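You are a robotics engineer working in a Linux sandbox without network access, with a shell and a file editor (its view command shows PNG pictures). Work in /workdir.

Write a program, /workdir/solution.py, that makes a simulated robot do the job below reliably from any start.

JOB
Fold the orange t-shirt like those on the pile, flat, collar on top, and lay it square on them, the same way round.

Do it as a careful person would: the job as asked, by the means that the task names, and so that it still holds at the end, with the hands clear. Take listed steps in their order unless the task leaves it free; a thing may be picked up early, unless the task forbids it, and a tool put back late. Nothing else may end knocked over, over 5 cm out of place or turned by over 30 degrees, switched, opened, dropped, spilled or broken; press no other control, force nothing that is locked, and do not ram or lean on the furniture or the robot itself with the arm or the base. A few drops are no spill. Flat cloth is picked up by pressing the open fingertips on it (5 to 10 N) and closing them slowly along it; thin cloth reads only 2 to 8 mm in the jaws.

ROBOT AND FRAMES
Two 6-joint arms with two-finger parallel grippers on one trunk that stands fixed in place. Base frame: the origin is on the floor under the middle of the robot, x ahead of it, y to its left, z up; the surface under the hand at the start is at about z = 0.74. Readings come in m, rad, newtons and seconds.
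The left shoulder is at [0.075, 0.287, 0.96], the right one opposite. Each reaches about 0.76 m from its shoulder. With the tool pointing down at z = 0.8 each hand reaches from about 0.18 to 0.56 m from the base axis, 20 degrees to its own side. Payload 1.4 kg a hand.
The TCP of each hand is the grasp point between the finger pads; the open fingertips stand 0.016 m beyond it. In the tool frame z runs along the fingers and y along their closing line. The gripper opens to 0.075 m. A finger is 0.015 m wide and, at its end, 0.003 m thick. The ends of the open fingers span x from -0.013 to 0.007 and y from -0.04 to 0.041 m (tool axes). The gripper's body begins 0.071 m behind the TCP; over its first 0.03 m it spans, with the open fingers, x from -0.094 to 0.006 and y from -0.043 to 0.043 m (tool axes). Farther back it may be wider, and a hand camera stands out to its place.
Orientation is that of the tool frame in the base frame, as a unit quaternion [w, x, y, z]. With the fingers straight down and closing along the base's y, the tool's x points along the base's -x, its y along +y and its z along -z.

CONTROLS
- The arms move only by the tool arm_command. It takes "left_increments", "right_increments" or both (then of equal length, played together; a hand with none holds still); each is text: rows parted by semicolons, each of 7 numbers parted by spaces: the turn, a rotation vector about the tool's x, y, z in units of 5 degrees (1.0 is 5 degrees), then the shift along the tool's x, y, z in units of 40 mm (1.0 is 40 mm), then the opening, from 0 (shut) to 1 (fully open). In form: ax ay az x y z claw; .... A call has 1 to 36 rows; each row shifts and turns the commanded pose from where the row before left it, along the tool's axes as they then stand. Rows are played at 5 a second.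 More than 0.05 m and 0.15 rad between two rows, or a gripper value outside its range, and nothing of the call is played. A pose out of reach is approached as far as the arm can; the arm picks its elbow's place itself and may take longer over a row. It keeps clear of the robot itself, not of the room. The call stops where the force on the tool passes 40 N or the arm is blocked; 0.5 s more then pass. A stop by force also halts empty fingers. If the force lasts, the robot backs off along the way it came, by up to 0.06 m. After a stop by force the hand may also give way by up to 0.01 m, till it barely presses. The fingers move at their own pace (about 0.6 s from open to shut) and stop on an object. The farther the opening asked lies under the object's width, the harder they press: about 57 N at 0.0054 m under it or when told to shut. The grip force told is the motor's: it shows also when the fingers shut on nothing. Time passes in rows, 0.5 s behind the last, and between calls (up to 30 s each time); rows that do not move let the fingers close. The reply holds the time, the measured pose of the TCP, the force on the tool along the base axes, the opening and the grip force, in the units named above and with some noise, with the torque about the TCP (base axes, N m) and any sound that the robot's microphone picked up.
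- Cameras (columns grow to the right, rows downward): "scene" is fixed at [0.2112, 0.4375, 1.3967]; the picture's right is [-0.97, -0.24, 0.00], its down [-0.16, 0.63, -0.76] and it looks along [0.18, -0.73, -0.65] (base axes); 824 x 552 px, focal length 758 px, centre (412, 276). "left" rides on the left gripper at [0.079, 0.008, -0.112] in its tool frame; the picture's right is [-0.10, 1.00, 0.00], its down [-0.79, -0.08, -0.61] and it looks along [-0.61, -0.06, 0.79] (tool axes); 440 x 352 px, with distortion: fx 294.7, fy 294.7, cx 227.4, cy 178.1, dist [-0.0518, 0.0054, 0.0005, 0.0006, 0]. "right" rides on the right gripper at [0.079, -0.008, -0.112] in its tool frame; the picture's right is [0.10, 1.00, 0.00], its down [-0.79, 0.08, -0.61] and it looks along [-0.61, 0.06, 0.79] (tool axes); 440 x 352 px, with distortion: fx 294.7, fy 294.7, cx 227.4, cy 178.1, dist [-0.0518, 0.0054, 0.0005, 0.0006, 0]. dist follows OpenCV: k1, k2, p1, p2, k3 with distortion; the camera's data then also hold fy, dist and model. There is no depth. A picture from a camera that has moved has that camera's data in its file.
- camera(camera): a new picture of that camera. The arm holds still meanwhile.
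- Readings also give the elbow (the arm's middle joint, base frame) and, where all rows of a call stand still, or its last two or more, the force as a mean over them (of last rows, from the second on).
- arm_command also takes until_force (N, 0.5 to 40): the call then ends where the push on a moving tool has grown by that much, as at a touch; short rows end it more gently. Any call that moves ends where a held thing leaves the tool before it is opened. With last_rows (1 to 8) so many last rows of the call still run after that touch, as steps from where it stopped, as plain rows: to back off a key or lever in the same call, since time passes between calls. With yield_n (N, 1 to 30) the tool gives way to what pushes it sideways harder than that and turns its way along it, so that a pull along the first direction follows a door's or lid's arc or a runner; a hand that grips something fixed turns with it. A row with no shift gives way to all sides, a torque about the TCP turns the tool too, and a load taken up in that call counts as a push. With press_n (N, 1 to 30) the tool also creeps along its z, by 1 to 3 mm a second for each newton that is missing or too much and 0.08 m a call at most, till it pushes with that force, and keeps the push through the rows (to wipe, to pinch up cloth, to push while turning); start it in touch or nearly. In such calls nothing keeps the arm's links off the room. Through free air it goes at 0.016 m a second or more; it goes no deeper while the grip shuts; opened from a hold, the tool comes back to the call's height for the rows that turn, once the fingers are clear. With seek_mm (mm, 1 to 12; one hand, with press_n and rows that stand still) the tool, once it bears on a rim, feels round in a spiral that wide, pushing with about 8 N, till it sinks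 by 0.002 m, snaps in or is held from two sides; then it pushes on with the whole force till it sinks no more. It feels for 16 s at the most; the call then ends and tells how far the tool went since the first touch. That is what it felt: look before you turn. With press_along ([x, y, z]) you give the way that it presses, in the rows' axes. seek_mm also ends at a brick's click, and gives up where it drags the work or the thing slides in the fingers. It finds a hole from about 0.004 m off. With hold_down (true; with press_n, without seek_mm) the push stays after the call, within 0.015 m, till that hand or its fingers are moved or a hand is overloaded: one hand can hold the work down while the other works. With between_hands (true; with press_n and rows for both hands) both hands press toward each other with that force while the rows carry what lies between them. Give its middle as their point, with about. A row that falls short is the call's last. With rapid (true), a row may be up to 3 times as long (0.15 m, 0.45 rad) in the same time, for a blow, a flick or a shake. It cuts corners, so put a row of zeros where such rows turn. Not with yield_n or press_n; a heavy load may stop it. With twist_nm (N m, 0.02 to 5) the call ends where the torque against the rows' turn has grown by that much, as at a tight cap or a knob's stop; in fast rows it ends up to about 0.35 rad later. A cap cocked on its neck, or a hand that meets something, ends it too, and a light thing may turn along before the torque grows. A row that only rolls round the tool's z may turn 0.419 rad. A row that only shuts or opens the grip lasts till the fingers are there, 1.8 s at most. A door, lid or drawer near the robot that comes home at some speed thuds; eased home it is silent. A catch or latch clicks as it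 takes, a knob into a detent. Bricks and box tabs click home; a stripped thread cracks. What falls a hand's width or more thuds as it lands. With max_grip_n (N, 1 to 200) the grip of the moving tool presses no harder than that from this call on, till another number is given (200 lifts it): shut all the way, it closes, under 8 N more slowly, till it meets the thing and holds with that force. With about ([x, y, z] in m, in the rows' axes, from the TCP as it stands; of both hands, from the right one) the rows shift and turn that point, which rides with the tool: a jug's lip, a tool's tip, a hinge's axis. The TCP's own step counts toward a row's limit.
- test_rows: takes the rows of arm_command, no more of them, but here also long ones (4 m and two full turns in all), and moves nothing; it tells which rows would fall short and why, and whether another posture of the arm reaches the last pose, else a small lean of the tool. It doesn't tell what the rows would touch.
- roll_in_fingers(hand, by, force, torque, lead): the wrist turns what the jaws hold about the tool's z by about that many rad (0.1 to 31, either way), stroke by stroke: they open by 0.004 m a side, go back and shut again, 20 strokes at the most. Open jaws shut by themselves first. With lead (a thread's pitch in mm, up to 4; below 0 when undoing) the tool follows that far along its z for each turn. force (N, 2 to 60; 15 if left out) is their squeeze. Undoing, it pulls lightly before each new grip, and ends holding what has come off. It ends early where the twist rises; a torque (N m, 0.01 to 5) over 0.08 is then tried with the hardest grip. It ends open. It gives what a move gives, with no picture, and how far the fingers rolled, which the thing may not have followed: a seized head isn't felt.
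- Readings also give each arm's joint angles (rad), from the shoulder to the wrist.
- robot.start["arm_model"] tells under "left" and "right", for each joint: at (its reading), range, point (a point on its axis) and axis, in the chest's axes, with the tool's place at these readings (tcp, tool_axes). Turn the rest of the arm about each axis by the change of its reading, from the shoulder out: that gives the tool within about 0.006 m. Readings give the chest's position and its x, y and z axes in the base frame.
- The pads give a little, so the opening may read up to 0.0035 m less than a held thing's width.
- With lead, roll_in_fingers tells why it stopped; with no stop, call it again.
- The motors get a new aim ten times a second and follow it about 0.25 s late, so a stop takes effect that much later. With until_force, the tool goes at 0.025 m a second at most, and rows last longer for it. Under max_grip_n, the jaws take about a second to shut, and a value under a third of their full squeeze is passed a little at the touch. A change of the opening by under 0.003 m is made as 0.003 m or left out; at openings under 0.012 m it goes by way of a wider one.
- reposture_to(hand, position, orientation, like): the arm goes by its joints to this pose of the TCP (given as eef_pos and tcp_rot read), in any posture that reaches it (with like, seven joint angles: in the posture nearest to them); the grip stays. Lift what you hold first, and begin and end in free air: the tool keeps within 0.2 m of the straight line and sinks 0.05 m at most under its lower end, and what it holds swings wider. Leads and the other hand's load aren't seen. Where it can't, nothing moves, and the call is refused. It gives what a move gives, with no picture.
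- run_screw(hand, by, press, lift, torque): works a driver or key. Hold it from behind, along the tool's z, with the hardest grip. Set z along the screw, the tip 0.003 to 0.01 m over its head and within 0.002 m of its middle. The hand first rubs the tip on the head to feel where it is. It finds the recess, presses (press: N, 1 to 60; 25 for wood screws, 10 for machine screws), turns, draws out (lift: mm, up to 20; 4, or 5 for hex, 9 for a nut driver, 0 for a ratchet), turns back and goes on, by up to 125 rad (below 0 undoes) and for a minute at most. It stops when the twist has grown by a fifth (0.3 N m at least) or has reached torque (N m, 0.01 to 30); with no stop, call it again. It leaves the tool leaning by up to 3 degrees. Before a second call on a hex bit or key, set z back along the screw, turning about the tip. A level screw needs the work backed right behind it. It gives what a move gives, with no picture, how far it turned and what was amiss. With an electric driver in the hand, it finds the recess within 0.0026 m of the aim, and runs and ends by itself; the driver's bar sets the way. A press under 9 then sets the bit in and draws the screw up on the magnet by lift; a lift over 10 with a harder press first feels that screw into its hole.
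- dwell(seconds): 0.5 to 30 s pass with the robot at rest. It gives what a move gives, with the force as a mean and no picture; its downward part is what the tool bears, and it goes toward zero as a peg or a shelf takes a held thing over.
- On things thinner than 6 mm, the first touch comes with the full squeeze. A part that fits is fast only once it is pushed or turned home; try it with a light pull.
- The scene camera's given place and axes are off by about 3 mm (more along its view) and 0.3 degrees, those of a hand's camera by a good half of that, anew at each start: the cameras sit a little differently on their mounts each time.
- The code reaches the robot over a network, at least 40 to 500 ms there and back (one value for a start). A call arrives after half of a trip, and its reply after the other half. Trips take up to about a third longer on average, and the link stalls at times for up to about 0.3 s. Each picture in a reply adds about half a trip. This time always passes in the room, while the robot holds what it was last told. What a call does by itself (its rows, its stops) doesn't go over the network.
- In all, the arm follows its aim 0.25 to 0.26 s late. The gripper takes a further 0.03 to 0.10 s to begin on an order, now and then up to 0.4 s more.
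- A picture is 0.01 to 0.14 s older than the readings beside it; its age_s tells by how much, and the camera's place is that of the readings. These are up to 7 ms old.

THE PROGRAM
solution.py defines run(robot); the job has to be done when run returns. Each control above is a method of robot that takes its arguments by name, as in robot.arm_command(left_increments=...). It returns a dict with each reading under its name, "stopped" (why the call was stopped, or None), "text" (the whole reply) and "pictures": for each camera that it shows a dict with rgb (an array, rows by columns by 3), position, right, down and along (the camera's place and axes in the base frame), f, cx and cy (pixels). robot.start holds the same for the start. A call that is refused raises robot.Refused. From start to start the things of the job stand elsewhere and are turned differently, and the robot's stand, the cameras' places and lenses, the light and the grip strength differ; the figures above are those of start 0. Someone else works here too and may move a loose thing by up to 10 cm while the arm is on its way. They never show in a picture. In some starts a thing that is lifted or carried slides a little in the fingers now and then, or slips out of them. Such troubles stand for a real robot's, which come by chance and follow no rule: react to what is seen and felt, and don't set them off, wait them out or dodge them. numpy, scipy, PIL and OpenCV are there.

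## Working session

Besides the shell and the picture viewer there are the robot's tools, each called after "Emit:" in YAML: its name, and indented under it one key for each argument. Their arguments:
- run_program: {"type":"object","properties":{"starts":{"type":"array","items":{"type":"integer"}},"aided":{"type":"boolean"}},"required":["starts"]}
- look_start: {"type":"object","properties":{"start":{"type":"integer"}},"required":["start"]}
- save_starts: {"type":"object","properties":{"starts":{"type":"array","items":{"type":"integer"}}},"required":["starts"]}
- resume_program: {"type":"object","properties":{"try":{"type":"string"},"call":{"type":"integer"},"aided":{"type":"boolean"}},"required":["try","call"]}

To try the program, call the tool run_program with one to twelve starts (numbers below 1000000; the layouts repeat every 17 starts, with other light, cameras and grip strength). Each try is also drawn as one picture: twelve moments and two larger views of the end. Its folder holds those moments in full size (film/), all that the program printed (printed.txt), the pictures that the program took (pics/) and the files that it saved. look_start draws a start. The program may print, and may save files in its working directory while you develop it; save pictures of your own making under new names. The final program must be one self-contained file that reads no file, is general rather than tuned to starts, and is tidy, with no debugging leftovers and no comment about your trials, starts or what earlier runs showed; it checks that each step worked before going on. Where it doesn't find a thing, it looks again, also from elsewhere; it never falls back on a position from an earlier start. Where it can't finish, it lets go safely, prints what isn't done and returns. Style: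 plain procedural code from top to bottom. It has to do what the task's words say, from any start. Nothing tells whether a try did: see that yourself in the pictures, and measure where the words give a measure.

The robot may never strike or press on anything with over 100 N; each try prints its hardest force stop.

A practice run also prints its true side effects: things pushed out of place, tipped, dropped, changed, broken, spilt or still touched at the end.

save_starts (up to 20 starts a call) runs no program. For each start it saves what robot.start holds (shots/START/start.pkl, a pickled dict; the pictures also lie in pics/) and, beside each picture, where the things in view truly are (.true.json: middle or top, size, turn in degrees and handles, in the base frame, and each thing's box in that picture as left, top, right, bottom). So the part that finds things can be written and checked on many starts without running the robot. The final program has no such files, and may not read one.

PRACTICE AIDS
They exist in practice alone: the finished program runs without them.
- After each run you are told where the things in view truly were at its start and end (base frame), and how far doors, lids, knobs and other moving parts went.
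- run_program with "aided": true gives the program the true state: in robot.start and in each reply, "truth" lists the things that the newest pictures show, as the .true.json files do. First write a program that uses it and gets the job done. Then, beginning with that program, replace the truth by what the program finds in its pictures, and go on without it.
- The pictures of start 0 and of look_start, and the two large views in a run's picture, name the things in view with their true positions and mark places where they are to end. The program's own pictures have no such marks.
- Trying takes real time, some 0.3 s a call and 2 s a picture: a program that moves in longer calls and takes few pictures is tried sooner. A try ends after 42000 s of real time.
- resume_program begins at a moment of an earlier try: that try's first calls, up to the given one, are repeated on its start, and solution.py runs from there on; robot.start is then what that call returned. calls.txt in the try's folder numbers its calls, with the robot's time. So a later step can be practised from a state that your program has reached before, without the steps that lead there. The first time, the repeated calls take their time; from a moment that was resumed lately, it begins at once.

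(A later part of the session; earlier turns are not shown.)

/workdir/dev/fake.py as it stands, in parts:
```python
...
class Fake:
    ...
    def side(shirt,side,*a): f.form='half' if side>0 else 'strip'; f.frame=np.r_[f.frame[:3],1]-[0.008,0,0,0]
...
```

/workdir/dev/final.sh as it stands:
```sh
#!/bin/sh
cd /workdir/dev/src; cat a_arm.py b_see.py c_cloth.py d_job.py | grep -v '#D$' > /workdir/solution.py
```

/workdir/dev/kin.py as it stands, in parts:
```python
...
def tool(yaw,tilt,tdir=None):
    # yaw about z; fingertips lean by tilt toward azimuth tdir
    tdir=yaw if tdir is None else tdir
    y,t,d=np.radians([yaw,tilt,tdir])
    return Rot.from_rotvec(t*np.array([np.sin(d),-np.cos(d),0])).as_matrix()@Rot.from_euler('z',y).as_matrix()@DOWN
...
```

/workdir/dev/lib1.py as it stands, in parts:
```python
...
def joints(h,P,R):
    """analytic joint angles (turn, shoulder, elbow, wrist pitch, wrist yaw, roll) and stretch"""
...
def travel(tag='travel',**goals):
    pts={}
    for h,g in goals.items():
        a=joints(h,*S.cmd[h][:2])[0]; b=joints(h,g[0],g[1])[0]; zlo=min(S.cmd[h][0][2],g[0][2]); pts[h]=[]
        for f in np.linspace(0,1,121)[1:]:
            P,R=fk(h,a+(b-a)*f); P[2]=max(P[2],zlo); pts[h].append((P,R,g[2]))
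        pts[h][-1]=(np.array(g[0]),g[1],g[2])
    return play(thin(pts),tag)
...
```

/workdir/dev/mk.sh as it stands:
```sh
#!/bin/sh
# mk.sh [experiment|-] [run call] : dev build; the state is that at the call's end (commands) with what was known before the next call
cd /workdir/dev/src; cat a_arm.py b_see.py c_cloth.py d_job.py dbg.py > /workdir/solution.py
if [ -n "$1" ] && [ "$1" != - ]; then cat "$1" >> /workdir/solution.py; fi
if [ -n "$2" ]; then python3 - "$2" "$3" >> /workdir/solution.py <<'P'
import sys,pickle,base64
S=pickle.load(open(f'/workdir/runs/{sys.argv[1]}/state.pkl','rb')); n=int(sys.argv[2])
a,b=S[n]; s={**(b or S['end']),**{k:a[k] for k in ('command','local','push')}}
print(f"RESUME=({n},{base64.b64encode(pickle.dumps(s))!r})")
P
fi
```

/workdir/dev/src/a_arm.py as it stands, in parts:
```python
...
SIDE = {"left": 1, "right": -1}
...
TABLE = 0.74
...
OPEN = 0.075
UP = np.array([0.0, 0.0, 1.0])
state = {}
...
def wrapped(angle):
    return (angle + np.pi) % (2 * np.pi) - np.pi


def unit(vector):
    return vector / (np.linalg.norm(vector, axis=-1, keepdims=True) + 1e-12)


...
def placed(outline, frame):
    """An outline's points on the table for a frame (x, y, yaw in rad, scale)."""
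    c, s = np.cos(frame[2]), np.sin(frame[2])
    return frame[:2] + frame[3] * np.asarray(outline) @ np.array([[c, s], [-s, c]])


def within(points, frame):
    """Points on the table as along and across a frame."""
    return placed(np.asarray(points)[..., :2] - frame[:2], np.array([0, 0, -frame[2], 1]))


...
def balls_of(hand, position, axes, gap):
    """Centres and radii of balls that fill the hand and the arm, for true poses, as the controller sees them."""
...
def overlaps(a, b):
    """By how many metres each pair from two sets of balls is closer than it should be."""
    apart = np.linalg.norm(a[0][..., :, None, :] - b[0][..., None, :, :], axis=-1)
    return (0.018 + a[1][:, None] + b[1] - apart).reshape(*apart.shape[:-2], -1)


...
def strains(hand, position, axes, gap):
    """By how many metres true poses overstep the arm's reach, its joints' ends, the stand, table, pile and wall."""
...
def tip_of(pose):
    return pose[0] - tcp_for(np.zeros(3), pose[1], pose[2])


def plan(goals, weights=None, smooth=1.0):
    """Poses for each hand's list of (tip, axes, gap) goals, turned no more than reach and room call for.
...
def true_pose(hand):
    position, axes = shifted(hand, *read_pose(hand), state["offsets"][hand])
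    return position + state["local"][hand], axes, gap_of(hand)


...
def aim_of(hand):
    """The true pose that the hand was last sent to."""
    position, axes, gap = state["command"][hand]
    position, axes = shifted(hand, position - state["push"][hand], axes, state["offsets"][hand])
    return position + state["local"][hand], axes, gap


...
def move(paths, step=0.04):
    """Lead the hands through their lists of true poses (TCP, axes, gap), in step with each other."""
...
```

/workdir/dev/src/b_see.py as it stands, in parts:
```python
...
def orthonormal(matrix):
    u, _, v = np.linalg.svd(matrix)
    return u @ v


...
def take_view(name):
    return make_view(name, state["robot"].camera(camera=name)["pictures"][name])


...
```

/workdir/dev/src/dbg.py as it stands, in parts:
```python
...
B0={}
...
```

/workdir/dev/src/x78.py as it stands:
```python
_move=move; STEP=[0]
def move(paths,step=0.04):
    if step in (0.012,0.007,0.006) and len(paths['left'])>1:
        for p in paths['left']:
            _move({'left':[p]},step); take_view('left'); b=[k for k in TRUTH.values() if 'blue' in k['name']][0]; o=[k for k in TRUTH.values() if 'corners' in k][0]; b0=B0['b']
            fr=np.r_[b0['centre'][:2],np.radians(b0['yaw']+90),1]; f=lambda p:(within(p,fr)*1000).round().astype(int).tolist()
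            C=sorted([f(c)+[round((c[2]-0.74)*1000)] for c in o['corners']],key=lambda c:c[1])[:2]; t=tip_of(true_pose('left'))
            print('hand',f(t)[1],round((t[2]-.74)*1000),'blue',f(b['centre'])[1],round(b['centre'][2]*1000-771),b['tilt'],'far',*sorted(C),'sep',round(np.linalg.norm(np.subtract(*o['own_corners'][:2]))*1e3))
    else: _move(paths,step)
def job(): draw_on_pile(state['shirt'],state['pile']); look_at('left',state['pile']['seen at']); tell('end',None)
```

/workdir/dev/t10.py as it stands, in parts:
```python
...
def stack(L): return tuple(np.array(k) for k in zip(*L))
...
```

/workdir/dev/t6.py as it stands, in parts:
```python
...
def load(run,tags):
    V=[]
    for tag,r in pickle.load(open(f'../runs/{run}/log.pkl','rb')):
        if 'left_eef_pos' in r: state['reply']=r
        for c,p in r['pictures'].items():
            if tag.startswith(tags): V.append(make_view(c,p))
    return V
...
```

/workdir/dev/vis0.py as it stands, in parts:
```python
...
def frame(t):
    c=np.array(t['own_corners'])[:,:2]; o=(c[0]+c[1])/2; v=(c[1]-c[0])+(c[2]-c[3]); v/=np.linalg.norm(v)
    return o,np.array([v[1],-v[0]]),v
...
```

Emit:
resume_program:
  try: "093_start172"
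  call: 85
  aided: true

```text
start 172: the program ran to its end; ended at 214 s after 38 calls; force stops 0; side effects: none; picture: runs/094_start172/film.png
truly, at the start (base frame, m): orange t-shirt middle [0.436, -0.041, 0.742], its own corners (two of the hem, then the upper outer ends) [[0.176, -0.223, 0.742], [0.177, 0.142, 0.743], [0.563, 0.233, 0.743], [0.562, -0.316, 0.743]], the middle of its top edge [0.66, -0.042, 0.742], 100% lying open; folded blue t-shirt middle [0.388, 0.411, 0.771], turned -61.0 degrees; folded grey t-shirt middle [0.388, 0.412, 0.75], turned -63.0 degrees
truly, at the end (base frame, m): orange t-shirt middle [0.387, 0.413, 0.796], its own corners (two of the hem, then the upper outer ends) [[0.462, 0.497, 0.79], [0.482, 0.467, 0.792], [0.398, 0.476, 0.794], [0.412, 0.389, 0.79]], the middle of its top edge [0.476, 0.482, 0.79], 24% lying open; folded blue t-shirt middle [0.375, 0.425, 0.771], turned -59.0 degrees; folded grey t-shirt middle [0.388, 0.412, 0.75], turned -63.0 degrees
start blue [0, 0] 0 sep 21 ; hand -222 113 blue 0 0 0 far [-87, -324, 17] [127, -318, 11] sep 28
hand -169 119 blue 0 0 0 far [-99, -281, 16] [113, -249, 10] sep 25
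hand -93 131 blue 0 0 0 far [-113, -195, 12] [99, -173, 7] sep 25
hand -71 137 blue 0 0 0 far [-112, -178, 10] [98, -156, 7] sep 25
hand -41 163 blue 19 0 0 far [-109, -125, 18] [101, -118, 23] sep 32
hand -32 169 blue 19 0 0 far [-106, -121, 25] [102, -110, 30] sep 36
hand -20 169 blue 19 0 0 far [-104, -120, 27] [106, -101, 40] sep 36
hand -14 170 blue 19 0 0 far [-105, -117, 30] [107, -98, 43] sep 36
hand 3 160 blue 19 0 0 far [-100, -122, 28] [107, -97, 46] sep 36
hand 20 145 blue 19 0 0 far [-101, -122, 35] [108, -96, 49] sep 34
hand 41 126 blue 19 0 0 far [-100, -116, 48] [111, -93, 54] sep 34
[114] off slide 0.021 hang 0.003
s30 blue [-5, 19] 2 sep 34 ; hand 66 94 blue 19 0 0 far [-95, -108, 59] [114, -86, 57] sep 30
hand 81 68 blue 19 0 0 far [-91, -100, 66] [115, -82, 58] sep 32
hand 82 51 blue 19 0 0 far [-91, -100, 67] [114, -81, 60] sep 33
end blue [-5, 19] 2 [[-93, -102, 63], [116, -82, 57], [98, 100, 47], [-101, 75, 54]] sep 36 top 0.824
```

```bash
cd /workdir/dev && grep "tip=" ../runs/094_start172/log.txt | cut -c1-150 | head -12; tail -3 ../runs/094_start172/calls.txt; cat > src/x79.py <<'E'
def status(label=''):
    b=[k for k in TRUTH.values() if 'blue' in k['name']][0]; o=[k for k in TRUTH.values() if 'corners' in k][0]; b0=B0.setdefault('b',b)
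    fr=np.r_[b0['centre'][:2],np.radians(b0['yaw']+90),1]; f=lambda p:(within(p,fr)*1000).round().astype(int).tolist()
    C=sorted([f(c)+[round((c[2]-0.74)*1000)] for c in o['corners']],key=lambda c:c[1])[:2]; t=tip_of(true_pose('left'))
    print(label,'hand',f(t)[1],round((t[2]-.74)*1000),'blue',f(b['centre'])[1],'far',*sorted(C),'sep',round(np.linalg.norm(np.subtract(*o['own_corners'][:2]))*1e3))
def side_pose(frame,hand='right'):
    mount = orthonormal(np.array([[-0.1 * SIDE[hand], 1, 0], [-0.79, -0.08 * SIDE[hand], -0.61],[-0.61, -0.06 * SIDE[hand], 0.79]]).T)
    dd,el,r,roll,pan=(a.ravel() for a in np.meshgrid(frame[2]+np.radians(180+np.arange(0,41,5)),np.radians(np.arange(5,41,5)),[0.26,0.3,0.34],np.radians(np.arange(0,360,15)),np.radians([-15,0,15])))
    off=np.c_[np.cos(dd)*np.cos(el),np.sin(dd)*np.cos(el),np.sin(el)]; cam=np.r_[placed([0,-0.115],frame),0.79]+r[:,None]*off
    along=-np.c_[np.cos(dd+pan)*np.cos(el),np.sin(dd+pan)*np.cos(el),np.sin(el)]
    down=unit(-UP+along*along[:,2:]); down=down*np.cos(roll)[:,None]+np.cross(along,down)*np.sin(roll)[:,None]
    axes=np.stack([np.cross(down,along),down,along],-1)@mount.T; places=cam-axes@np.array([0.079,0.008*SIDE[hand],-0.112])
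    f,b=strains(hand,places,axes,OPEN); ang=joints(hand,places,axes)[0]; L=balls_of('left',*aim_of('left'))
    good=(f<-0.004).all(1)&(np.abs(ang[:,3:])<[1.42,1.4,1.93]).all(1)&((b[0][...,2]-b[1]).min(1)>0.775)&(overlaps(b,L).max(-1)<-0.02)&((within(b[0][:,:14],frame)[...,0]+b[1][:14]).max(1)<-0.15)
    k=np.where(good,-el-2*np.abs(wrapped(dd-np.pi-frame[2])),-99).argmax(); print('side',good.sum(),np.degrees([dd[k]-frame[2],el[k],roll[k]]).round(),places[k])
    return places[k],axes[k],OPEN
def job():
    shirt,pile=state['shirt'],state['pile']; frame, place, half = shirt["frame"], pile["frame"], shirt["outline"][1, 1]; yaw=np.degrees(place[2])
    radius=2*half-0.042; line=0.005-0.025*wrapped(frame[2]-place[2]); firm={"left": (4, 1, 1)}
    def goal(across,height,lean=0): return np.r_[placed([line, across], place), TABLE + height], tool(yaw, lean, yaw + 90), 0.0
    p=side_pose(place); travel({'right':(p[0]+[0,-0.05,0.07],*p[1:])}); move({'right':[p]}); take_view('right'); status()
    a,b=np.array([-0.072, radius - 0.017]),np.array([-0.041, radius + 0.01])
    for f in np.linspace(0,1,5): move(plan({'left':[goal(*(a+f*(b-a)),15)]},firm),0.007); take_view('right'); status()
E
```

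```text
[86] travel<draw_on_pile t=178.8 w=554 n=20 l tip=[0.506 0.266 0.853] err=[-1. -2. -1.] F=[-4.  0. -0.] gap=0.0747 gf=0
[87] draw_on_pile t=179.9 w=554 n=3 l tip=[0.507 0.265 0.793] err=[-1. -3. -0.] F=[ 0. -1.  1.] gap=0.0747 gf=0
[89] pinch<draw_on_pile t=181.2 w=561 n=3 l tip=[0.504 0.265 0.743] err=[-5. -5.  4.] F=[-1.  1.  6.] gap=0.0747 gf=0
[90] pinch<draw_on_pile t=183.6 w=592 n=9 l tip=[0.518 0.236 0.743] err=[-8. -1. 10.] F=[-4.  3. 17.] gap=0.0072 gf=19
[91] draw_on_pile t=185.6 w=616 n=7 l tip=[0.533 0.221 0.817] err=[ 2. -5. -6.] F=[ 1. -0. -2.] gap=0.0068 gf=17
[92] draw_on_pile t=187.0 w=631 n=4 l tip=[0.53  0.233 0.856] err=[ 6. -6. -1.] F=[-5.  1. -1.] gap=0.0068 gf=17
[94] draw_on_pile t=188.7 w=649 n=5 l tip=[0.484 0.269 0.861] err=[ 1. -7. -4.] F=[ 5.  0. -1.] gap=0.0068 gf=16
[96] draw_on_pile t=190.8 w=674 n=7 l tip=[0.44  0.331 0.873] err=[ 1. -6. -5.] F=[4. 1. 0.] gap=0.0068 gf=17
[98] draw_on_pile t=192.2 w=692 n=4 l tip=[0.43  0.352 0.879] err=[ 3. -6. -5.] F=[ 3. -1. -0.] gap=0.0068 gf=17
[100] draw_on_pile t=194.1 w=713 n=6 l tip=[0.422 0.381 0.905] err=[ 8. -5. -6.] F=[ 1. -0. -2.] gap=0.0068 gf=17
[102] draw_on_pile t=195.2 w=725 n=2 l tip=[0.418 0.39  0.911] err=[ 9. -5. -5.] F=[ 5.  1. -0.] gap=0.0068 gf=17
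[104] draw_on_pile t=196.3 w=738 n=2 l tip=[0.408 0.398 0.91 ] err=[ 4. -7. -4.] F=[ 4.  0. -0.] gap=0.0068 gf=17
121 209.4 s arm_command
122 213.7 s arm_command
123 213.8 s camera
```

```bash
cd /workdir/dev && ./mk.sh x79.py 094_start172 96
```

```text
(no output)
```

Emit:
resume_program:
  try: "094_start172"
  call: 96
  aided: true

```text
start 172: the program ran to its end; ended at 203 s after 13 calls; force stops 0; side effects: work tee is still touched; picture: runs/095_start172/film.png
truly, at the start (base frame, m): orange t-shirt middle [0.436, -0.041, 0.742], its own corners (two of the hem, then the upper outer ends) [[0.176, -0.223, 0.742], [0.177, 0.142, 0.743], [0.563, 0.233, 0.743], [0.562, -0.316, 0.743]], the middle of its top edge [0.66, -0.042, 0.742], 100% lying open; folded blue t-shirt middle [0.388, 0.411, 0.771], turned -61.0 degrees; folded grey t-shirt middle [0.388, 0.412, 0.75], turned -63.0 degrees
truly, at the end (base frame, m): orange t-shirt middle [0.414, 0.342, 0.832], its own corners (two of the hem, then the upper outer ends) [[0.494, 0.409, 0.854], [0.506, 0.393, 0.83], [0.437, 0.377, 0.89], [0.426, 0.336, 0.8]], the middle of its top edge [0.508, 0.393, 0.851], 14% lying open; folded blue t-shirt middle [0.377, 0.424, 0.771], turned -59.0 degrees; folded grey t-shirt middle [0.388, 0.412, 0.75], turned -63.0 degrees
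side 71 [180.  15. 225.] [0.264 0.232 0.839]
 hand -93 131 blue 0 far [-113, -195, 12] [99, -173, 7] sep 25
 hand -73 136 blue 0 far [-114, -178, 10] [96, -163, 6] sep 27
 hand -66 142 blue 0 far [-111, -169, 8] [98, -149, 8] sep 29
 hand -58 150 blue 2 far [-108, -157, 8] [97, -142, 12] sep 29
 hand -50 156 blue 2 far [-105, -149, 8] [100, -133, 20] sep 31
 hand -43 162 blue 17 far [-105, -133, 10] [100, -119, 22] sep 31
```

```bash
cd /workdir/runs/095_start172 && cat > ../../dev/side.py <<'E'
# side.py out n run : the last n right-camera pictures, turned upright
import sys,glob,json,cv2,numpy as np
ims=[]
for f in sorted(glob.glob(f'/workdir/runs/{sys.argv[3]}/pics/*_right.png'))[-int(sys.argv[2]):]:
    p=json.load(open(f[:-3]+'json')); a=np.degrees(np.arctan2(p['right'][2],-p['down'][2])); M=cv2.getRotationMatrix2D((p['cx'],p['cy']),a,1.5); M[:,2]+=[270-p['cx'],300-p['cy']]
    im=cv2.warpAffine(cv2.imread(f),M,(540,480),flags=cv2.INTER_CUBIC); ims.append(np.clip(im*(240./np.percentile(im,99)),0,255).astype('u1'))
rows=[np.hstack(ims[i:i+3]) for i in range(0,len(ims),3)]; W=rows[0].shape[1]
cv2.imwrite(sys.argv[1],np.vstack([np.pad(r,((0,0),(0,W-r.shape[1]),(0,0))) for r in rows]))
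E
python3 ../../dev/side.py /tmp/m.png 6 095_start172
```

```text
(no output)
```

View /tmp/m.png

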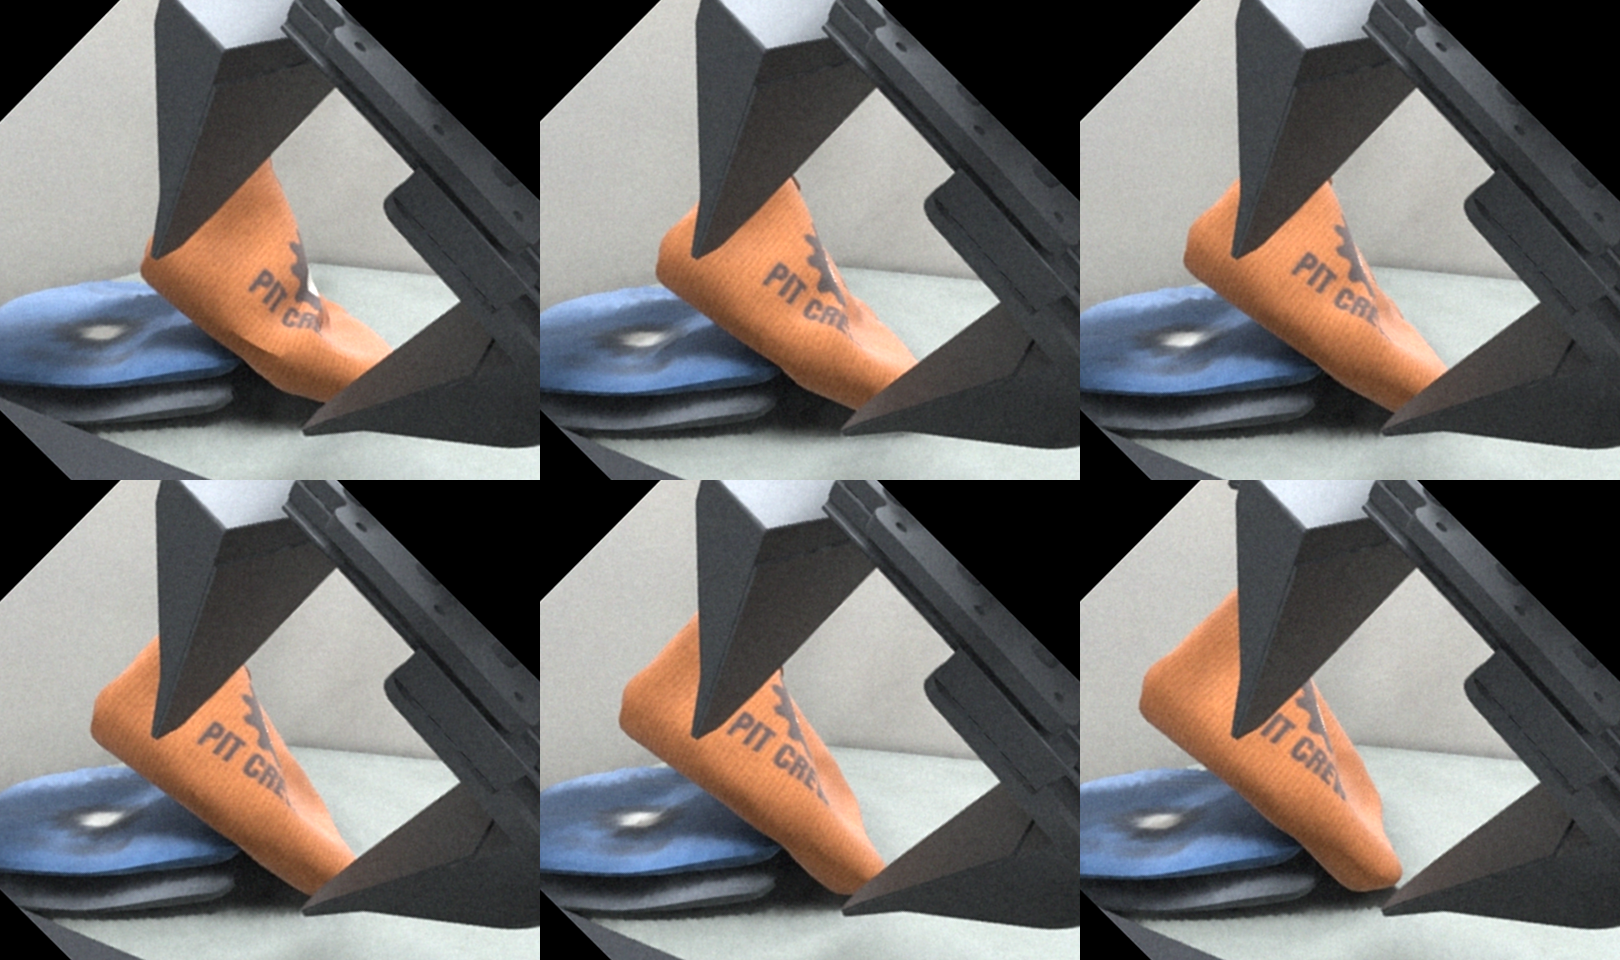

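```bash
cd /workdir/dev && ./final.sh && python3 fake.py | tail -5; wc -l ../solution.py; cat src/d_job.py
```

```text
12 folded t=223 {}
13 folded t=226 {'r1': (0.004, 0)}
14 folded t=225 {}
15 folded t=231 {'r1': (0.004, 0)}
16 folded t=225 {}
1162 ../solution.py

# ---------------------------------------------------------------- finding the shirt and the pile

WORK_VIEWS = np.array([(0.45, -0.03), (0.39, -0.1), (0.48, 0.05)])
PILE_VIEWS = np.array([(0.43, 0.4), (0.33, 0.48), (0.52, 0.32), (0.45, 0.1)])


def find_shirt():
    """Find the flat shirt from high and low with both hands' cameras, and set the arms' readings right by it."""
    scene = make_view("scene", state["robot"].start["pictures"]["scene"])
    for target in WORK_VIEWS:
        views = []
        for hand in HANDS:
            park([OTHER[hand]])
            views.append(look_at(hand, target))
            travel({hand: (np.array([0.27, 0.07 * SIDE[hand], 0.96]), tool(0), OPEN)})
            views.append(take_view(hand))
        park()
        frame, _ = search(votes_for(views, orange, CLOTH), SHIRT, np.arange(-180, 180, 4))
        frame, offsets, misses = calibrate(views + [scene], frame)
        note("survey", frame, [round(share_on([miss]), 2) for miss in misses])  #D
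        if min(share_on([miss]) for miss in misses[:-1]) > 0.5:
            state["offsets"] = offsets
            return {"form": "flat", "frame": frame, "outline": SHIRT}
        scene = take_view("scene")
    raise Trouble("the orange t-shirt is not found lying flat")


def find_again(frame):
    """Tell how far the shirt, last seen at frame, has been folded, and where it lies."""
    for target in WORK_VIEWS:
        views = look_with_both(target)
        votes = votes_for(views, orange, CLOTH)
        found = {form: search_form(votes, form, np.degrees(frame[2]) + np.arange(-24, 25, 3)) for form in FORMS}
        note("forms", np.array([area for _, area in found.values()]))  #D
        form = max(found, key=lambda name: found[name][1])
        shirt = fit_form(views, form, np.r_[found[form][0][:3], frame[3]])
        if shirt["match"] > 0.45:
            shirt["frame"][2] += np.pi * (form == "folded")
            return shirt
    raise Trouble("the shirt is out of shape")


def print_share(view, colour, frame, height):
    """How much of the place where a folded shirt has its print, toward the fold, is not of the shirt's colour."""
    spots = placed(np.mgrid[-0.065:-0.012:0.005, -0.015:0.016:0.005].reshape(2, -1).T, frame)
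    where, shown = pixels_of(view, np.c_[spots, np.full(len(spots), height)])
    return np.mean(shown & ~colour(view["rgb"])[where])


def find_folded(colour, targets, near, raised_at):
    """Look down on one target after the other for a folded shirt, and once more if it lies not so near to the target.

    raised_at(place) tells how far above the table it would lie there. Returns None if it is not found.
    """
    for target in targets:
        for again in (False, True):
            view = look_at("left", target)
            frame, area = search_form(votes_for([view], colour, TABLE + 0.03), "folded", np.arange(-90, 90, 4))
            if area < 0.005 or again or np.linalg.norm(frame[:2] - target) < near:
                break
            target = frame[:2]
        if area > 0.02:
            raised = raised_at(frame[:2])
            fits = [fit_form([view], "folded", frame + [0, 0, k * np.pi / 2, 0], colour, raised) for k in range(4)]
            shares = [print_share(view, colour, fit["frame"], TABLE + 0.02 + raised) for fit in fits]
            found = fits[np.argmax(shares)]
            found["frame"][2] = wrapped(found["frame"][2])
            note("folded", found["frame"], round(found["match"], 2), np.array(shares))  #D
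            if found["match"] > 0.35 and max(shares) > 0.15:
                return found | {"seen at": target, "raised": raised}
    return None


def find_pile():
    targets = [state["pile"]["seen at"], *PILE_VIEWS] if "pile" in state else PILE_VIEWS
    pile = find_folded(blue, targets, 0.025, lambda place: PILE_TOP - TABLE - 0.02)
    if pile is None:
        raise Trouble("the pile is not found")
    state["pile"] = pile
    return pile


def find_folded_shirt(target):
    def raised_at(place):
        return (PILE_TOP - TABLE) * (np.linalg.norm(place - state["pile"]["frame"][:2]) < 0.12)

    shirt = find_folded(orange, [target, WORK_VIEWS[2], state["pile"]["seen at"]], 0.1, raised_at)
    if shirt is None:
        raise Trouble("the shirt is not found neatly folded")
    return shirt


def check_place(view, thing, colour, height, least):
    """Make sure that a folded shirt still fills its place in the view, and nothing else of its colour shows."""
    votes = votes_for([view], colour, height)
    inside = (np.abs(within(GRID, thing["frame"])) < thing["outline"][2]).all(-1) & (votes != 0)
    note("place", (np.sum(inside & (votes > 0)) + 10) / (np.sum(inside | (votes > 0)) + 10))  #D
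    if np.sum(inside & (votes > 0)) + 10 < least * (np.sum(inside | (votes > 0)) + 10):
        raise Trouble("a shirt is no longer where it was seen")


# ---------------------------------------------------------------- folding

# Places (along, across) by which a side can be taken, the best first.
HEM_HOLDS = [(0.014, 0.158), (0.026, 0.158), (0.038, 0.158), (0.05, 0.158)]
SLEEVE_HOLDS = [(0.376, 0.251), (0.345, 0.233), (0.4, 0.222), (0.315, 0.214), (0.42, 0.188)]


def choose_hold(hand, holds, frame, side, lean):
    """The first of these places that the hand can reach, and the pinch for it."""
    for along, across in holds:
        wish = placed([along, side * across], frame), np.degrees(frame[2]) - 90 * side
        with suppress(Trouble):
            return (along, across), plan_pinches({hand: wish}, 0.045, lean)[hand]
    raise Trouble(f"the shirt is out of the {hand} hand's reach")


def fold_side(shirt, side, goal, half_width):
    """Take a side by hem corner and cuff, draw the shirt to the goal frame, and lay that side over."""
    far, near = HANDS[::side]
    frame, yaw = shirt["frame"], np.degrees(goal[2])
    held, grasps = {}, {}
    held[far], grasps[far] = choose_hold(far, SLEEVE_HOLDS, frame, side, 0.5)

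    def arc(hand, share, at=goal, taut=0.0):
        along, across = held[hand]
        radius, angle = across - half_width - 0.0025 + TAPER[side] * (0.45 - along), np.pi * share
        inward = radius * (1 - np.cos(angle) - taut)
        landing = 0.012 if hand == near else 0.014 + 0.006 * (side < 0)
        height = TABLE + 0.008 + (landing - 0.008) * share + (0.9 if hand == near else 0.8) * radius * np.sin(angle)
        axes = grasps[hand]["axes"] if hand == far else tool(yaw, 22, yaw + 90 * side)
        return np.r_[placed([along + TAPER[side] * inward, side * (across - inward)], at), height], axes, 0.0

    fixed = (20, 20, 20)
    waiting = np.r_[placed([0.33, 0], frame)[0], 0.4 * side, 0.86], tool(0, 25), 0.045
    corner = np.r_[placed([0.014, 0.18 * side], frame), TABLE + 0.04]
    past_stand = np.maximum(corner, [0.215, -1, 0]), tool(yaw, -28), 0.045
    ready = poses_for({near: (past_stand[0] + 0.04 * UP, *past_stand[1:])}) | poses_for({far: waiting})
    travel(ready)
    move(plan({near: [past_stand] * 2}))
    settle(near, shirt)
    held[near], grasps[near] = choose_hold(near, HEM_HOLDS[min(state["repeats"] // 2, 2):], frame, side, 3.5)
    move({near: hover(grasps[near])})
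    pinch({near: grasps[near]}, 0.006)
    aside = poses_for({near: arc(near, 0.08, frame), far: goal_over(grasps[far], 0.026)}, {far: fixed})[near]
    above = poses_for({far: goal_over(grasps[far], 0.07)})[far]
    move({near: [pinch_pose(grasps[near], TABLE + 0.01, 0.0), aside],
          far: [ready[far]] * 2 + [above] + hover(grasps[far])})
    check_hold([near])
    settle(far, shirt)
    pinch({far: grasps[far]}, back=0.005)
    if np.any(goal != frame):
        move(plan({hand: [arc(hand, 0.1, frame)] + [arc(hand, 0.2, frame + f * (goal - frame), 0.08 * f)
                                                    for f in np.linspace(0, 1, 6)] for hand in held}), 0.03)
        check_hold(HANDS)
        show()  #D
        shares = np.linspace(0.3, 1, 7)
    else:
        shares = np.linspace(0, 1, 9)[1:]
    move(plan({hand: [arc(hand, share) for share in shares] for hand in held}), 0.035)
    for hand in held:
        make_up_lag(hand)
    move(plan({hand: brush_off(*arc(hand, 1)[:2], heading(yaw - 90 * side)) for hand in held}))


def work_frame(frame):
    """Where the flat shirt is drawn to, as far as a pull on its left side can: straight ahead and near."""
    if frame[1] + 0.3 * frame[2] > -0.02:
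        return frame
    nearest = placed(SHIRT[[0, -1]], frame)[:, 0].min()
    sideways = -frame[1]
    along = np.clip(max(0.225, nearest - 0.012) - frame[0], -0.6 * max(sideways, 0), 0.2 * max(sideways, 0))
    return np.array([frame[0] + along, 0, 0, frame[3]])


def fold_in_half(shirt):
    """Take the shoulders and roll the upper half low over the lower one, so that the sleeves stay inside.

    The upper half is laid a little to the left, as drawing the shirt on to the pile will shift it back.
    """
    frame, yaw = shirt["frame"], np.degrees(shirt["frame"][2])
    held = {hand: shirt["outline"][corner] - [0.018, 0.032 * SIDE[hand]] for hand, corner in zip(HANDS, (2, -3))}
    wishes = {hand: (placed(held[hand], frame), yaw + 180 + 45 * SIDE[hand]) for hand in HANDS}
    grasps = plan_pinches(wishes, 0.055, 0, (2, 8, 0.5))
    start, end, aside = held["left"][0], 0.05, shirt["outline"][-1, 1] - shirt["outline"][-3, 1] + 0.008
    way = [(start - 0.002, 0.02, 0), (start - 0.015, 0.05, 0.05), (start - 0.05, 0.075, 0.2), (start - 0.1, 0.085, 0.4),
           (start - 0.155, 0.085, 0.6), (start - 0.21, 0.085, 0.8), (start - 0.26, 0.085, 0.9),
           (end + 0.1, 0.075, 1), (end + 0.05, 0.06, 1), (end + 0.015, 0.04, 1), (end, 0.02, 1)]

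    def goal(hand, along, height, turned):
        across = held[hand][1] + 0.004 * SIDE[hand] * min(1, 3 * turned) + aside * turned
        axes = tool(yaw - SIDE[hand] * (45 + 90 * turned), 40 - 25 * turned)
        return np.r_[placed([along, across], frame), TABLE + height], axes, 0.0

    travel(poses_for({hand: goal_over(grasps[hand], 0.07) for hand in HANDS}))
    move({hand: hover(grasps[hand], 0.032) for hand in HANDS})
    for hand in HANDS:
        settle(hand, shirt, 0.012)
    pinch(grasps, 0.009, 0.014)
    move({hand: [pinch_pose(grasps[hand], TABLE, 0.0)] for hand in HANDS})
    paths = plan({hand: [goal(hand, *point) for point in way]
                  + brush_off(*goal(hand, *way[-1])[:2], heading(yaw + 180 - 60 * SIDE[hand]))
                  for hand in HANDS}, smooth=4)
    move({hand: path[:len(way)] for hand, path in paths.items()}, 0.035)
    for hand in HANDS:
        make_up_lag(hand)
    move({hand: path[len(way):] for hand, path in paths.items()})


# ---------------------------------------------------------------- moving the folded shirt

HEM_RANGE = 0.168, 0.225
UPRIGHT = {"left": (8, 4, 1)}


def slide(way, surface, lengthwise):
    """Press the left hand's open fingertips on the shirt, and lead them through (x, y, turn in rad) points.

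    As far as the wrist allows, the fingertips stand side by side across the shirt, clear of its collar.
    """
    way = np.array(way)
    rolls = way[:, 2] - np.radians([bearing(point[:2] - shoulder("left")[:2]) for point in way])
    easiest, slack = -(rolls.max() + rolls.min()) / 2, max(0.0, 1.7 - np.ptp(rolls) / 2)
    yaws = np.degrees(way[:, 2] + easiest + np.clip(wrapped(2 * (lengthwise - easiest)) / 2, -slack, slack))

    def goal(k, height):
        return np.r_[way[k, :2], surface + height], tool(yaws[k]), OPEN

    travel(poses_for({"left": goal(0, 0.11)}))
    move(plan({"left": [goal(0, 0.06)] * 2}, UPRIGHT))
    make_up_lag("left")
    move(plan({"left": [goal(0, height) for height in (0.04, 0.02, 0.008, 0.002)]}, UPRIGHT))
    move(plan({"left": [goal(k, 0.002) for k in range(1, len(way))]}, UPRIGHT), 0.025)
    move(plan({"left": [goal(-1, height) for height in (0.05, 0.11)]}, UPRIGHT))


def slide_strip(frame):
    """Slide the shirt lengthwise by its leading part, till both its hem and its shoulders are within reach."""
    far = np.clip(frame[0], HEM_RANGE[0] + 0.02, HEM_RANGE[1] - 0.011) - frame[0]
    start = placed([0.3 if far > 0 else 0.14, 0], frame)
    shift = (far + 0.008 * np.sign(far)) * heading(np.degrees(frame[2]))[:2]
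    slide([np.r_[start + share * shift, 0] for share in (0, 0.5, 1)], TABLE - 0.002, frame[2])


def slide_folded(frame, goal, firmer):
    """Slide and turn the folded shirt on the table; a large turn is made where the table has room for it.

    The lower half lags in a turn, so the hand turns too far and comes back with the upper half.
    """
    angle = wrapped(goal[2] - frame[2])
    beyond = angle + np.clip(angle, -0.16, 0.16)
    points = [np.r_[frame[:2], 0], np.r_[goal[:2], beyond], np.r_[goal[:2], angle + 0.2 * (beyond - angle)]]
    if abs(angle) > np.pi / 4:
        points.insert(1, np.array([0.42, 0.02, beyond]))
    way = [points[0]]
        count = int(max(np.linalg.norm(b[:2] - a[:2]) / 0.025, abs(b[2] - a[2]) / 0.14)) + 1
        way += list(np.linspace(a, b, count + 1)[1:])
    slide(way, TABLE - 0.003 - firmer, frame[2])


def shortfall(pile):
    """How much farther the held shirt has to be drawn: it may hang over the pile, or have dragged its top shirt."""
    view, half, steps = take_view("left"), pile["outline"][1, 1], np.arange(-0.035, 0.055, 0.0005)

    def edge_beyond(side, votes):
        spots = np.stack(np.meshgrid(np.arange(0, 0.051, 0.01), side * (half + steps), indexing="ij"), -1)
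        where, shown = pixels_of(view, np.dstack([placed(spots, pile["frame"]), np.full(spots.shape[:2], PILE_TOP)]))
        return np.median(steps[(votes[where] * shown).cumsum(1).argmax(1)])

    held = orange(view["rgb"])
    dragged = edge_beyond(1, np.where(blue(view["rgb"]), 1, held - 1)) + 0.005
    hanging = edge_beyond(-1, 2 * held - 1) - 0.011
    note("off", "slide", round(dragged, 3), "hang", round(hanging, 3)); tell("s30", None)  #D
    return min(0.65 * max(dragged, 0) + 0.75 * max(hanging, 0), 0.024)


def draw_on_pile(shirt, pile):
    """Pinch the edge that faces the pile, draw the shirt steeply up on to the pile and lay it down about its far edge.

    Hanging free, the shirt would fall open. The pinch lies toward the collar, or the hem's corner would get tucked
    under; so the shirt trails the hand a little aslant. It is set right only once it lies nearly flat, when it no
    longer drags the shirt under it.
    """
    frame, place, half = shirt["frame"], pile["frame"], shirt["outline"][1, 1]
    yaw, repeats = np.degrees(place[2]), min(state["repeats"], 2)
    held = np.array([0.02, half - 0.052 - 0.005 * repeats])
    grasp = plan_pinches({"left": (placed(held, frame), np.degrees(frame[2]) - 90)}, OPEN, 2.5)["left"]
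    start, radius = within(grasp["spot"], place), half + held[1] + 0.01
    line = held[0] - 0.015 - 0.025 * wrapped(frame[2] - place[2])

    def goal(across, height, lean=0):
        along = np.interp(across, [start[1] + 0.015, start[1] + 0.08, 0, 0.07], [start[0], line, line, held[0] - 0.003])
        return np.r_[placed([along, across], place), TABLE + height], tool(yaw, lean, yaw + 90), 0.0

    way = [(start[1] - 0.01, 0.045), (start[1] - 0.01, 0.08), (start[1] + 0.005, 0.115, 6),
           (-0.17, radius - 0.036, 12), (-0.095, radius - 0.023, 15), (-0.072, radius - 0.017, 15),
           (-0.041, radius + 0.01, 15), (-0.031, radius + 0.015, 15), (-0.02, radius + 0.014, 15)]
    firm = {"left": (4, 1, 1)}
    path = plan({"left": [goal(*point) for point in way]}, firm)["left"]
    travel(poses_for({"left": goal_over(grasp, 0.11)}))
    move({"left": hover(grasp, 0.05)})
    view = take_view("left")
    tell("start", None)  #D
    check_place(view, shirt, orange, TABLE + 0.012, 0.68)
    check_place(view, pile, blue, PILE_TOP - 0.008, 0.45)
    pinch({"left": grasp}, 0.065 * np.sum((grasp["spot"] - shoulder("left")[:2]) ** 2) - 0.004)
    move({"left": [pinch_pose(grasp, TABLE + 0.015, 0.0)] + path[:2] + path[1:2]}, 0.02)
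    note("gap", gap_of("left"))  #D
    if gap_of("left") < 0.0057 - 0.001 * repeats:
        move({"left": [path[0]] + [pinch_pose(grasp, TABLE + 0.015, gap) for gap in (0.0, 0.05, 0.05)]}, 0.02)
        raise Trouble("the left hand has not got all layers of the shirt")
    move({"left": path[2:5]}, 0.012)
    move({"left": path[5:]}, 0.007)
    check_hold(["left"])

    def lay(slope, drawn, lean=0):
        out, height = radius * heading(slope)[:2]
        return goal(drawn - half + out, 0.045 + height, lean)

    move(plan({"left": [lay(54, -0.009, 14), lay(48, -0.008, 11), lay(40, -0.006, 6), lay(30, -0.001)]}, firm), 0.006)
    farther = shortfall(pile)
    down = [lay(18, 0.003 + 0.5 * farther), lay(8, 0.004 + farther), lay(2, 0.004 + farther)]
    move(plan({"left": down}, firm), 0.006)
    tip, axes, _ = down[-1]
    move(plan({"left": [(tip + 0.024 * heading(yaw + 90) + high * UP, axes, 0.052) for high in (0, 0.005, 0.03, 0.08)]},
              firm), 0.03)


def pat_flat(shirt):
    """Press down the puffed fold, and the hump that the pinch has left, with the open fingertips."""
    frame, (length, width) = shirt["frame"], shirt["outline"][2]
    spots = [(0.025 - length, across, OPEN) for across in (-0.04, 0, 0.04)]
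    spots += [(along, width - 0.045, 0.03) for along in (-0.015, 0.02, 0.055)]

    def goal(along, across, gap, height):
        return np.r_[placed([along, across], frame), PILE_TOP + height], tool(np.degrees(frame[2])), gap

    heights = 0.075, 0.04, 0.016, 0.004, 0.004, 0.035, 0.075
    travel(poses_for({"left": goal(*spots[0], 0.13)}))
    move(plan({"left": [goal(*spots[0], 0.08)] * 2}, UPRIGHT))
    make_up_lag("left")
    for spot in spots:
        move(plan({"left": [goal(*spot, height) for height in heights]}, UPRIGHT))
        if spot in (spots[2], spots[4]): tell("top")  #D


# ---------------------------------------------------------------- the job

def offset_from(frame, goal):
    """How far a frame lies off a goal: along it, across it, and in degrees."""
    return np.r_[within(frame, goal), np.degrees(wrapped(frame[2] - goal[2]))]


def attempt(step, *arguments):
    """Do a step; if it fails, let go, so that the next look tells what is left to do."""
    try:
        step(*arguments)
        state["repeats"] = 0
    except Trouble as trouble:
        print(f"Trying again: {trouble}.")
        state["repeats"] += 1
        let_go()


def fold(shirt, half_width):
    """Fold in the left side, the right side and the upper half; a look after each step tells which is next."""
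    for _ in range(10):
        state["shirt"] = shirt  #D
        frame = shirt["frame"]
        if shirt["form"] == "flat":
            attempt(fold_side, shirt, 1, work_frame(frame), half_width)
        elif shirt["form"] == "half":
            attempt(fold_side, shirt, -1, frame, half_width)
        elif not HEM_RANGE[0] < frame[0] < HEM_RANGE[1]:
            attempt(slide_strip, frame)
        else:
            attempt(fold_in_half, shirt)
        shirt = find_again(frame)
        show()  #D
        if shirt["form"] == "folded":
            return shirt
    raise Trouble("the folds keep failing")


def beside(pile, table):
    """The frame next to the pile from which the shirt is drawn on to it; table holds the x of its two edges."""
    frame = np.r_[placed([0, -0.28], pile["frame"]), pile["frame"][2:]]
    corners = placed(pile["outline"], frame)[:, 0]
    shift = max(0.0, table[0] - 0.025 - corners.min()) + min(0.0, table[1] - corners.max())
    return np.r_[placed([shift / np.cos(frame[2]), 0], frame), frame[2:]]


def lay_on_pile(shirt, table):
    """Slide the folded shirt beside the pile, the same way round, and draw it on to the pile."""
    slides = 0
    for _ in range(10):
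        state["shirt"] = shirt  #D
        pile = find_pile()
        goal = beside(pile, table)
        off = np.abs(offset_from(shirt["frame"], goal))
        note("stage", offset_from(shirt["frame"], goal))  #D
        if (off > np.array([0.02, 0.018, 5]) + min(slides, 2) * np.array([0.01, 0.004, 7])).any():
            attempt(slide_folded, shirt["frame"], goal, 0.002 * min(slides, 2))
            shirt, slides = find_folded_shirt(goal[:2]), slides + 1
        else:
            attempt(draw_on_pile, shirt, pile)
            shirt = find_folded_shirt(goal[:2] if state["repeats"] else pile["seen at"])
        if shirt["raised"]:
            tell("top", None)  #D
            return shirt
    raise Trouble("the shirt does not get on to the pile")


def check_square(shirt, pile):
    """Compare the shirt's edges, size and way round with those of the shirt under it."""
    along, across, degrees = offset_from(shirt["frame"], pile["frame"])
    note("off", "pile", offset_from(shirt["frame"], pile["frame"]), shirt["outline"][2] * 2); tell("end", None)  #D
    larger = shirt["outline"][2] - pile["outline"][2]
    worst = np.max([np.abs([along, across]) + np.abs(larger), 2 * np.abs(larger)])
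    if worst > 0.025 or abs(degrees) > 12:
        raise Trouble(f"it is off by up to {100 * worst:.1f} cm and {abs(degrees):.0f} degrees")


def run(robot):
    begin(robot)
    undone = "the t-shirt is neither folded nor on the pile"
    try:
        shirt = find_shirt()
        reach = placed(SHIRT, shirt["frame"])[:, 0]
        table = reach.min() - 0.035, reach.max() + 0.07
        half_width = np.clip(find_pile()["outline"][1, 1] - 0.003, 0.096, 0.104)
        park()
        state.update(half_width=half_width, table=table)  #D
        shirt = fold(shirt, half_width)
        undone = "the folded t-shirt does not lie square on the pile"
        pat_flat(lay_on_pile(shirt, table))
        check_square(find_folded_shirt(state["pile"]["seen at"]), state["pile"])
        print("The t-shirt lies folded on the pile.")
    except (Trouble, robot.Refused) as trouble:
        print(f"Not done: {undone} ({trouble}).")
        with suppress(Trouble, robot.Refused):
            let_go()
```

```bash
cd /workdir/dev && cat x78.py; cat res/172.py | cut -c1-400; cat mk.sh; ls /workdir | head -30; ls /workdir/tries 2>/dev/null | tail -5
```

```text
RESUME=(85,b'gASVZgYAAAAAAAB9lCiMB29mZnNldHOUfZQojARsZWZ0lIwWbnVtcHkuX2NvcmUubXVsdGlhcnJheZSMDF9yZWNvbnN0cnVjdJSTlIwFbnVtcHmUjAduZGFycmF5lJOUSwCFlEMBYpSHlFKUKEsBSwaFlGgHjAVkdHlwZZSTlIwCZjiUiYiHlFKUKEsDjAE8lE5OTkr/////Sv////9LAHSUYolDMGA6LSEge1Q/0ToCmWCSgz+E3Rw1pY1gv/OO+TrLfIc/1WUsErcfcT8fR/QjqiOQv5R0lGKMBXJpZ2h0lGgGaAlLAIWUaAuHlFKUKEsBSwaFlGgTiUMw2bykMTQMbL/3JSJGSkF2P2njiUXdDom/uG9i6cwckr+7vOu5gY+
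#!/bin/sh
# mk.sh [experiment|-] [run call] : dev build; the state is that at the call's end (commands) with what was known before the next call
cd /workdir/dev/src; cat a_arm.py b_see.py c_cloth.py d_job.py dbg.py > /workdir/solution.py
if [ -n "$1" ] && [ "$1" != - ]; then cat "$1" >> /workdir/solution.py; fi
if [ -n "$2" ]; then python3 - "$2" "$3" >> /workdir/solution.py <<'P'
import sys,pickle,base64
S=pickle.load(open(f'/workdir/runs/{sys.argv[1]}/state.pkl','rb')); n=int(sys.argv[2])
a,b=S[n]; s={**(b or S['end']),**{k:a[k] for k in ('command','local','push')}}
print(f"RESUME=({n},{base64.b64encode(pickle.dumps(s))!r})")
P
fi
__pycache__
dev
pics
runs
shots
solution.py
start0cat: x78.py: No such file or directory
```

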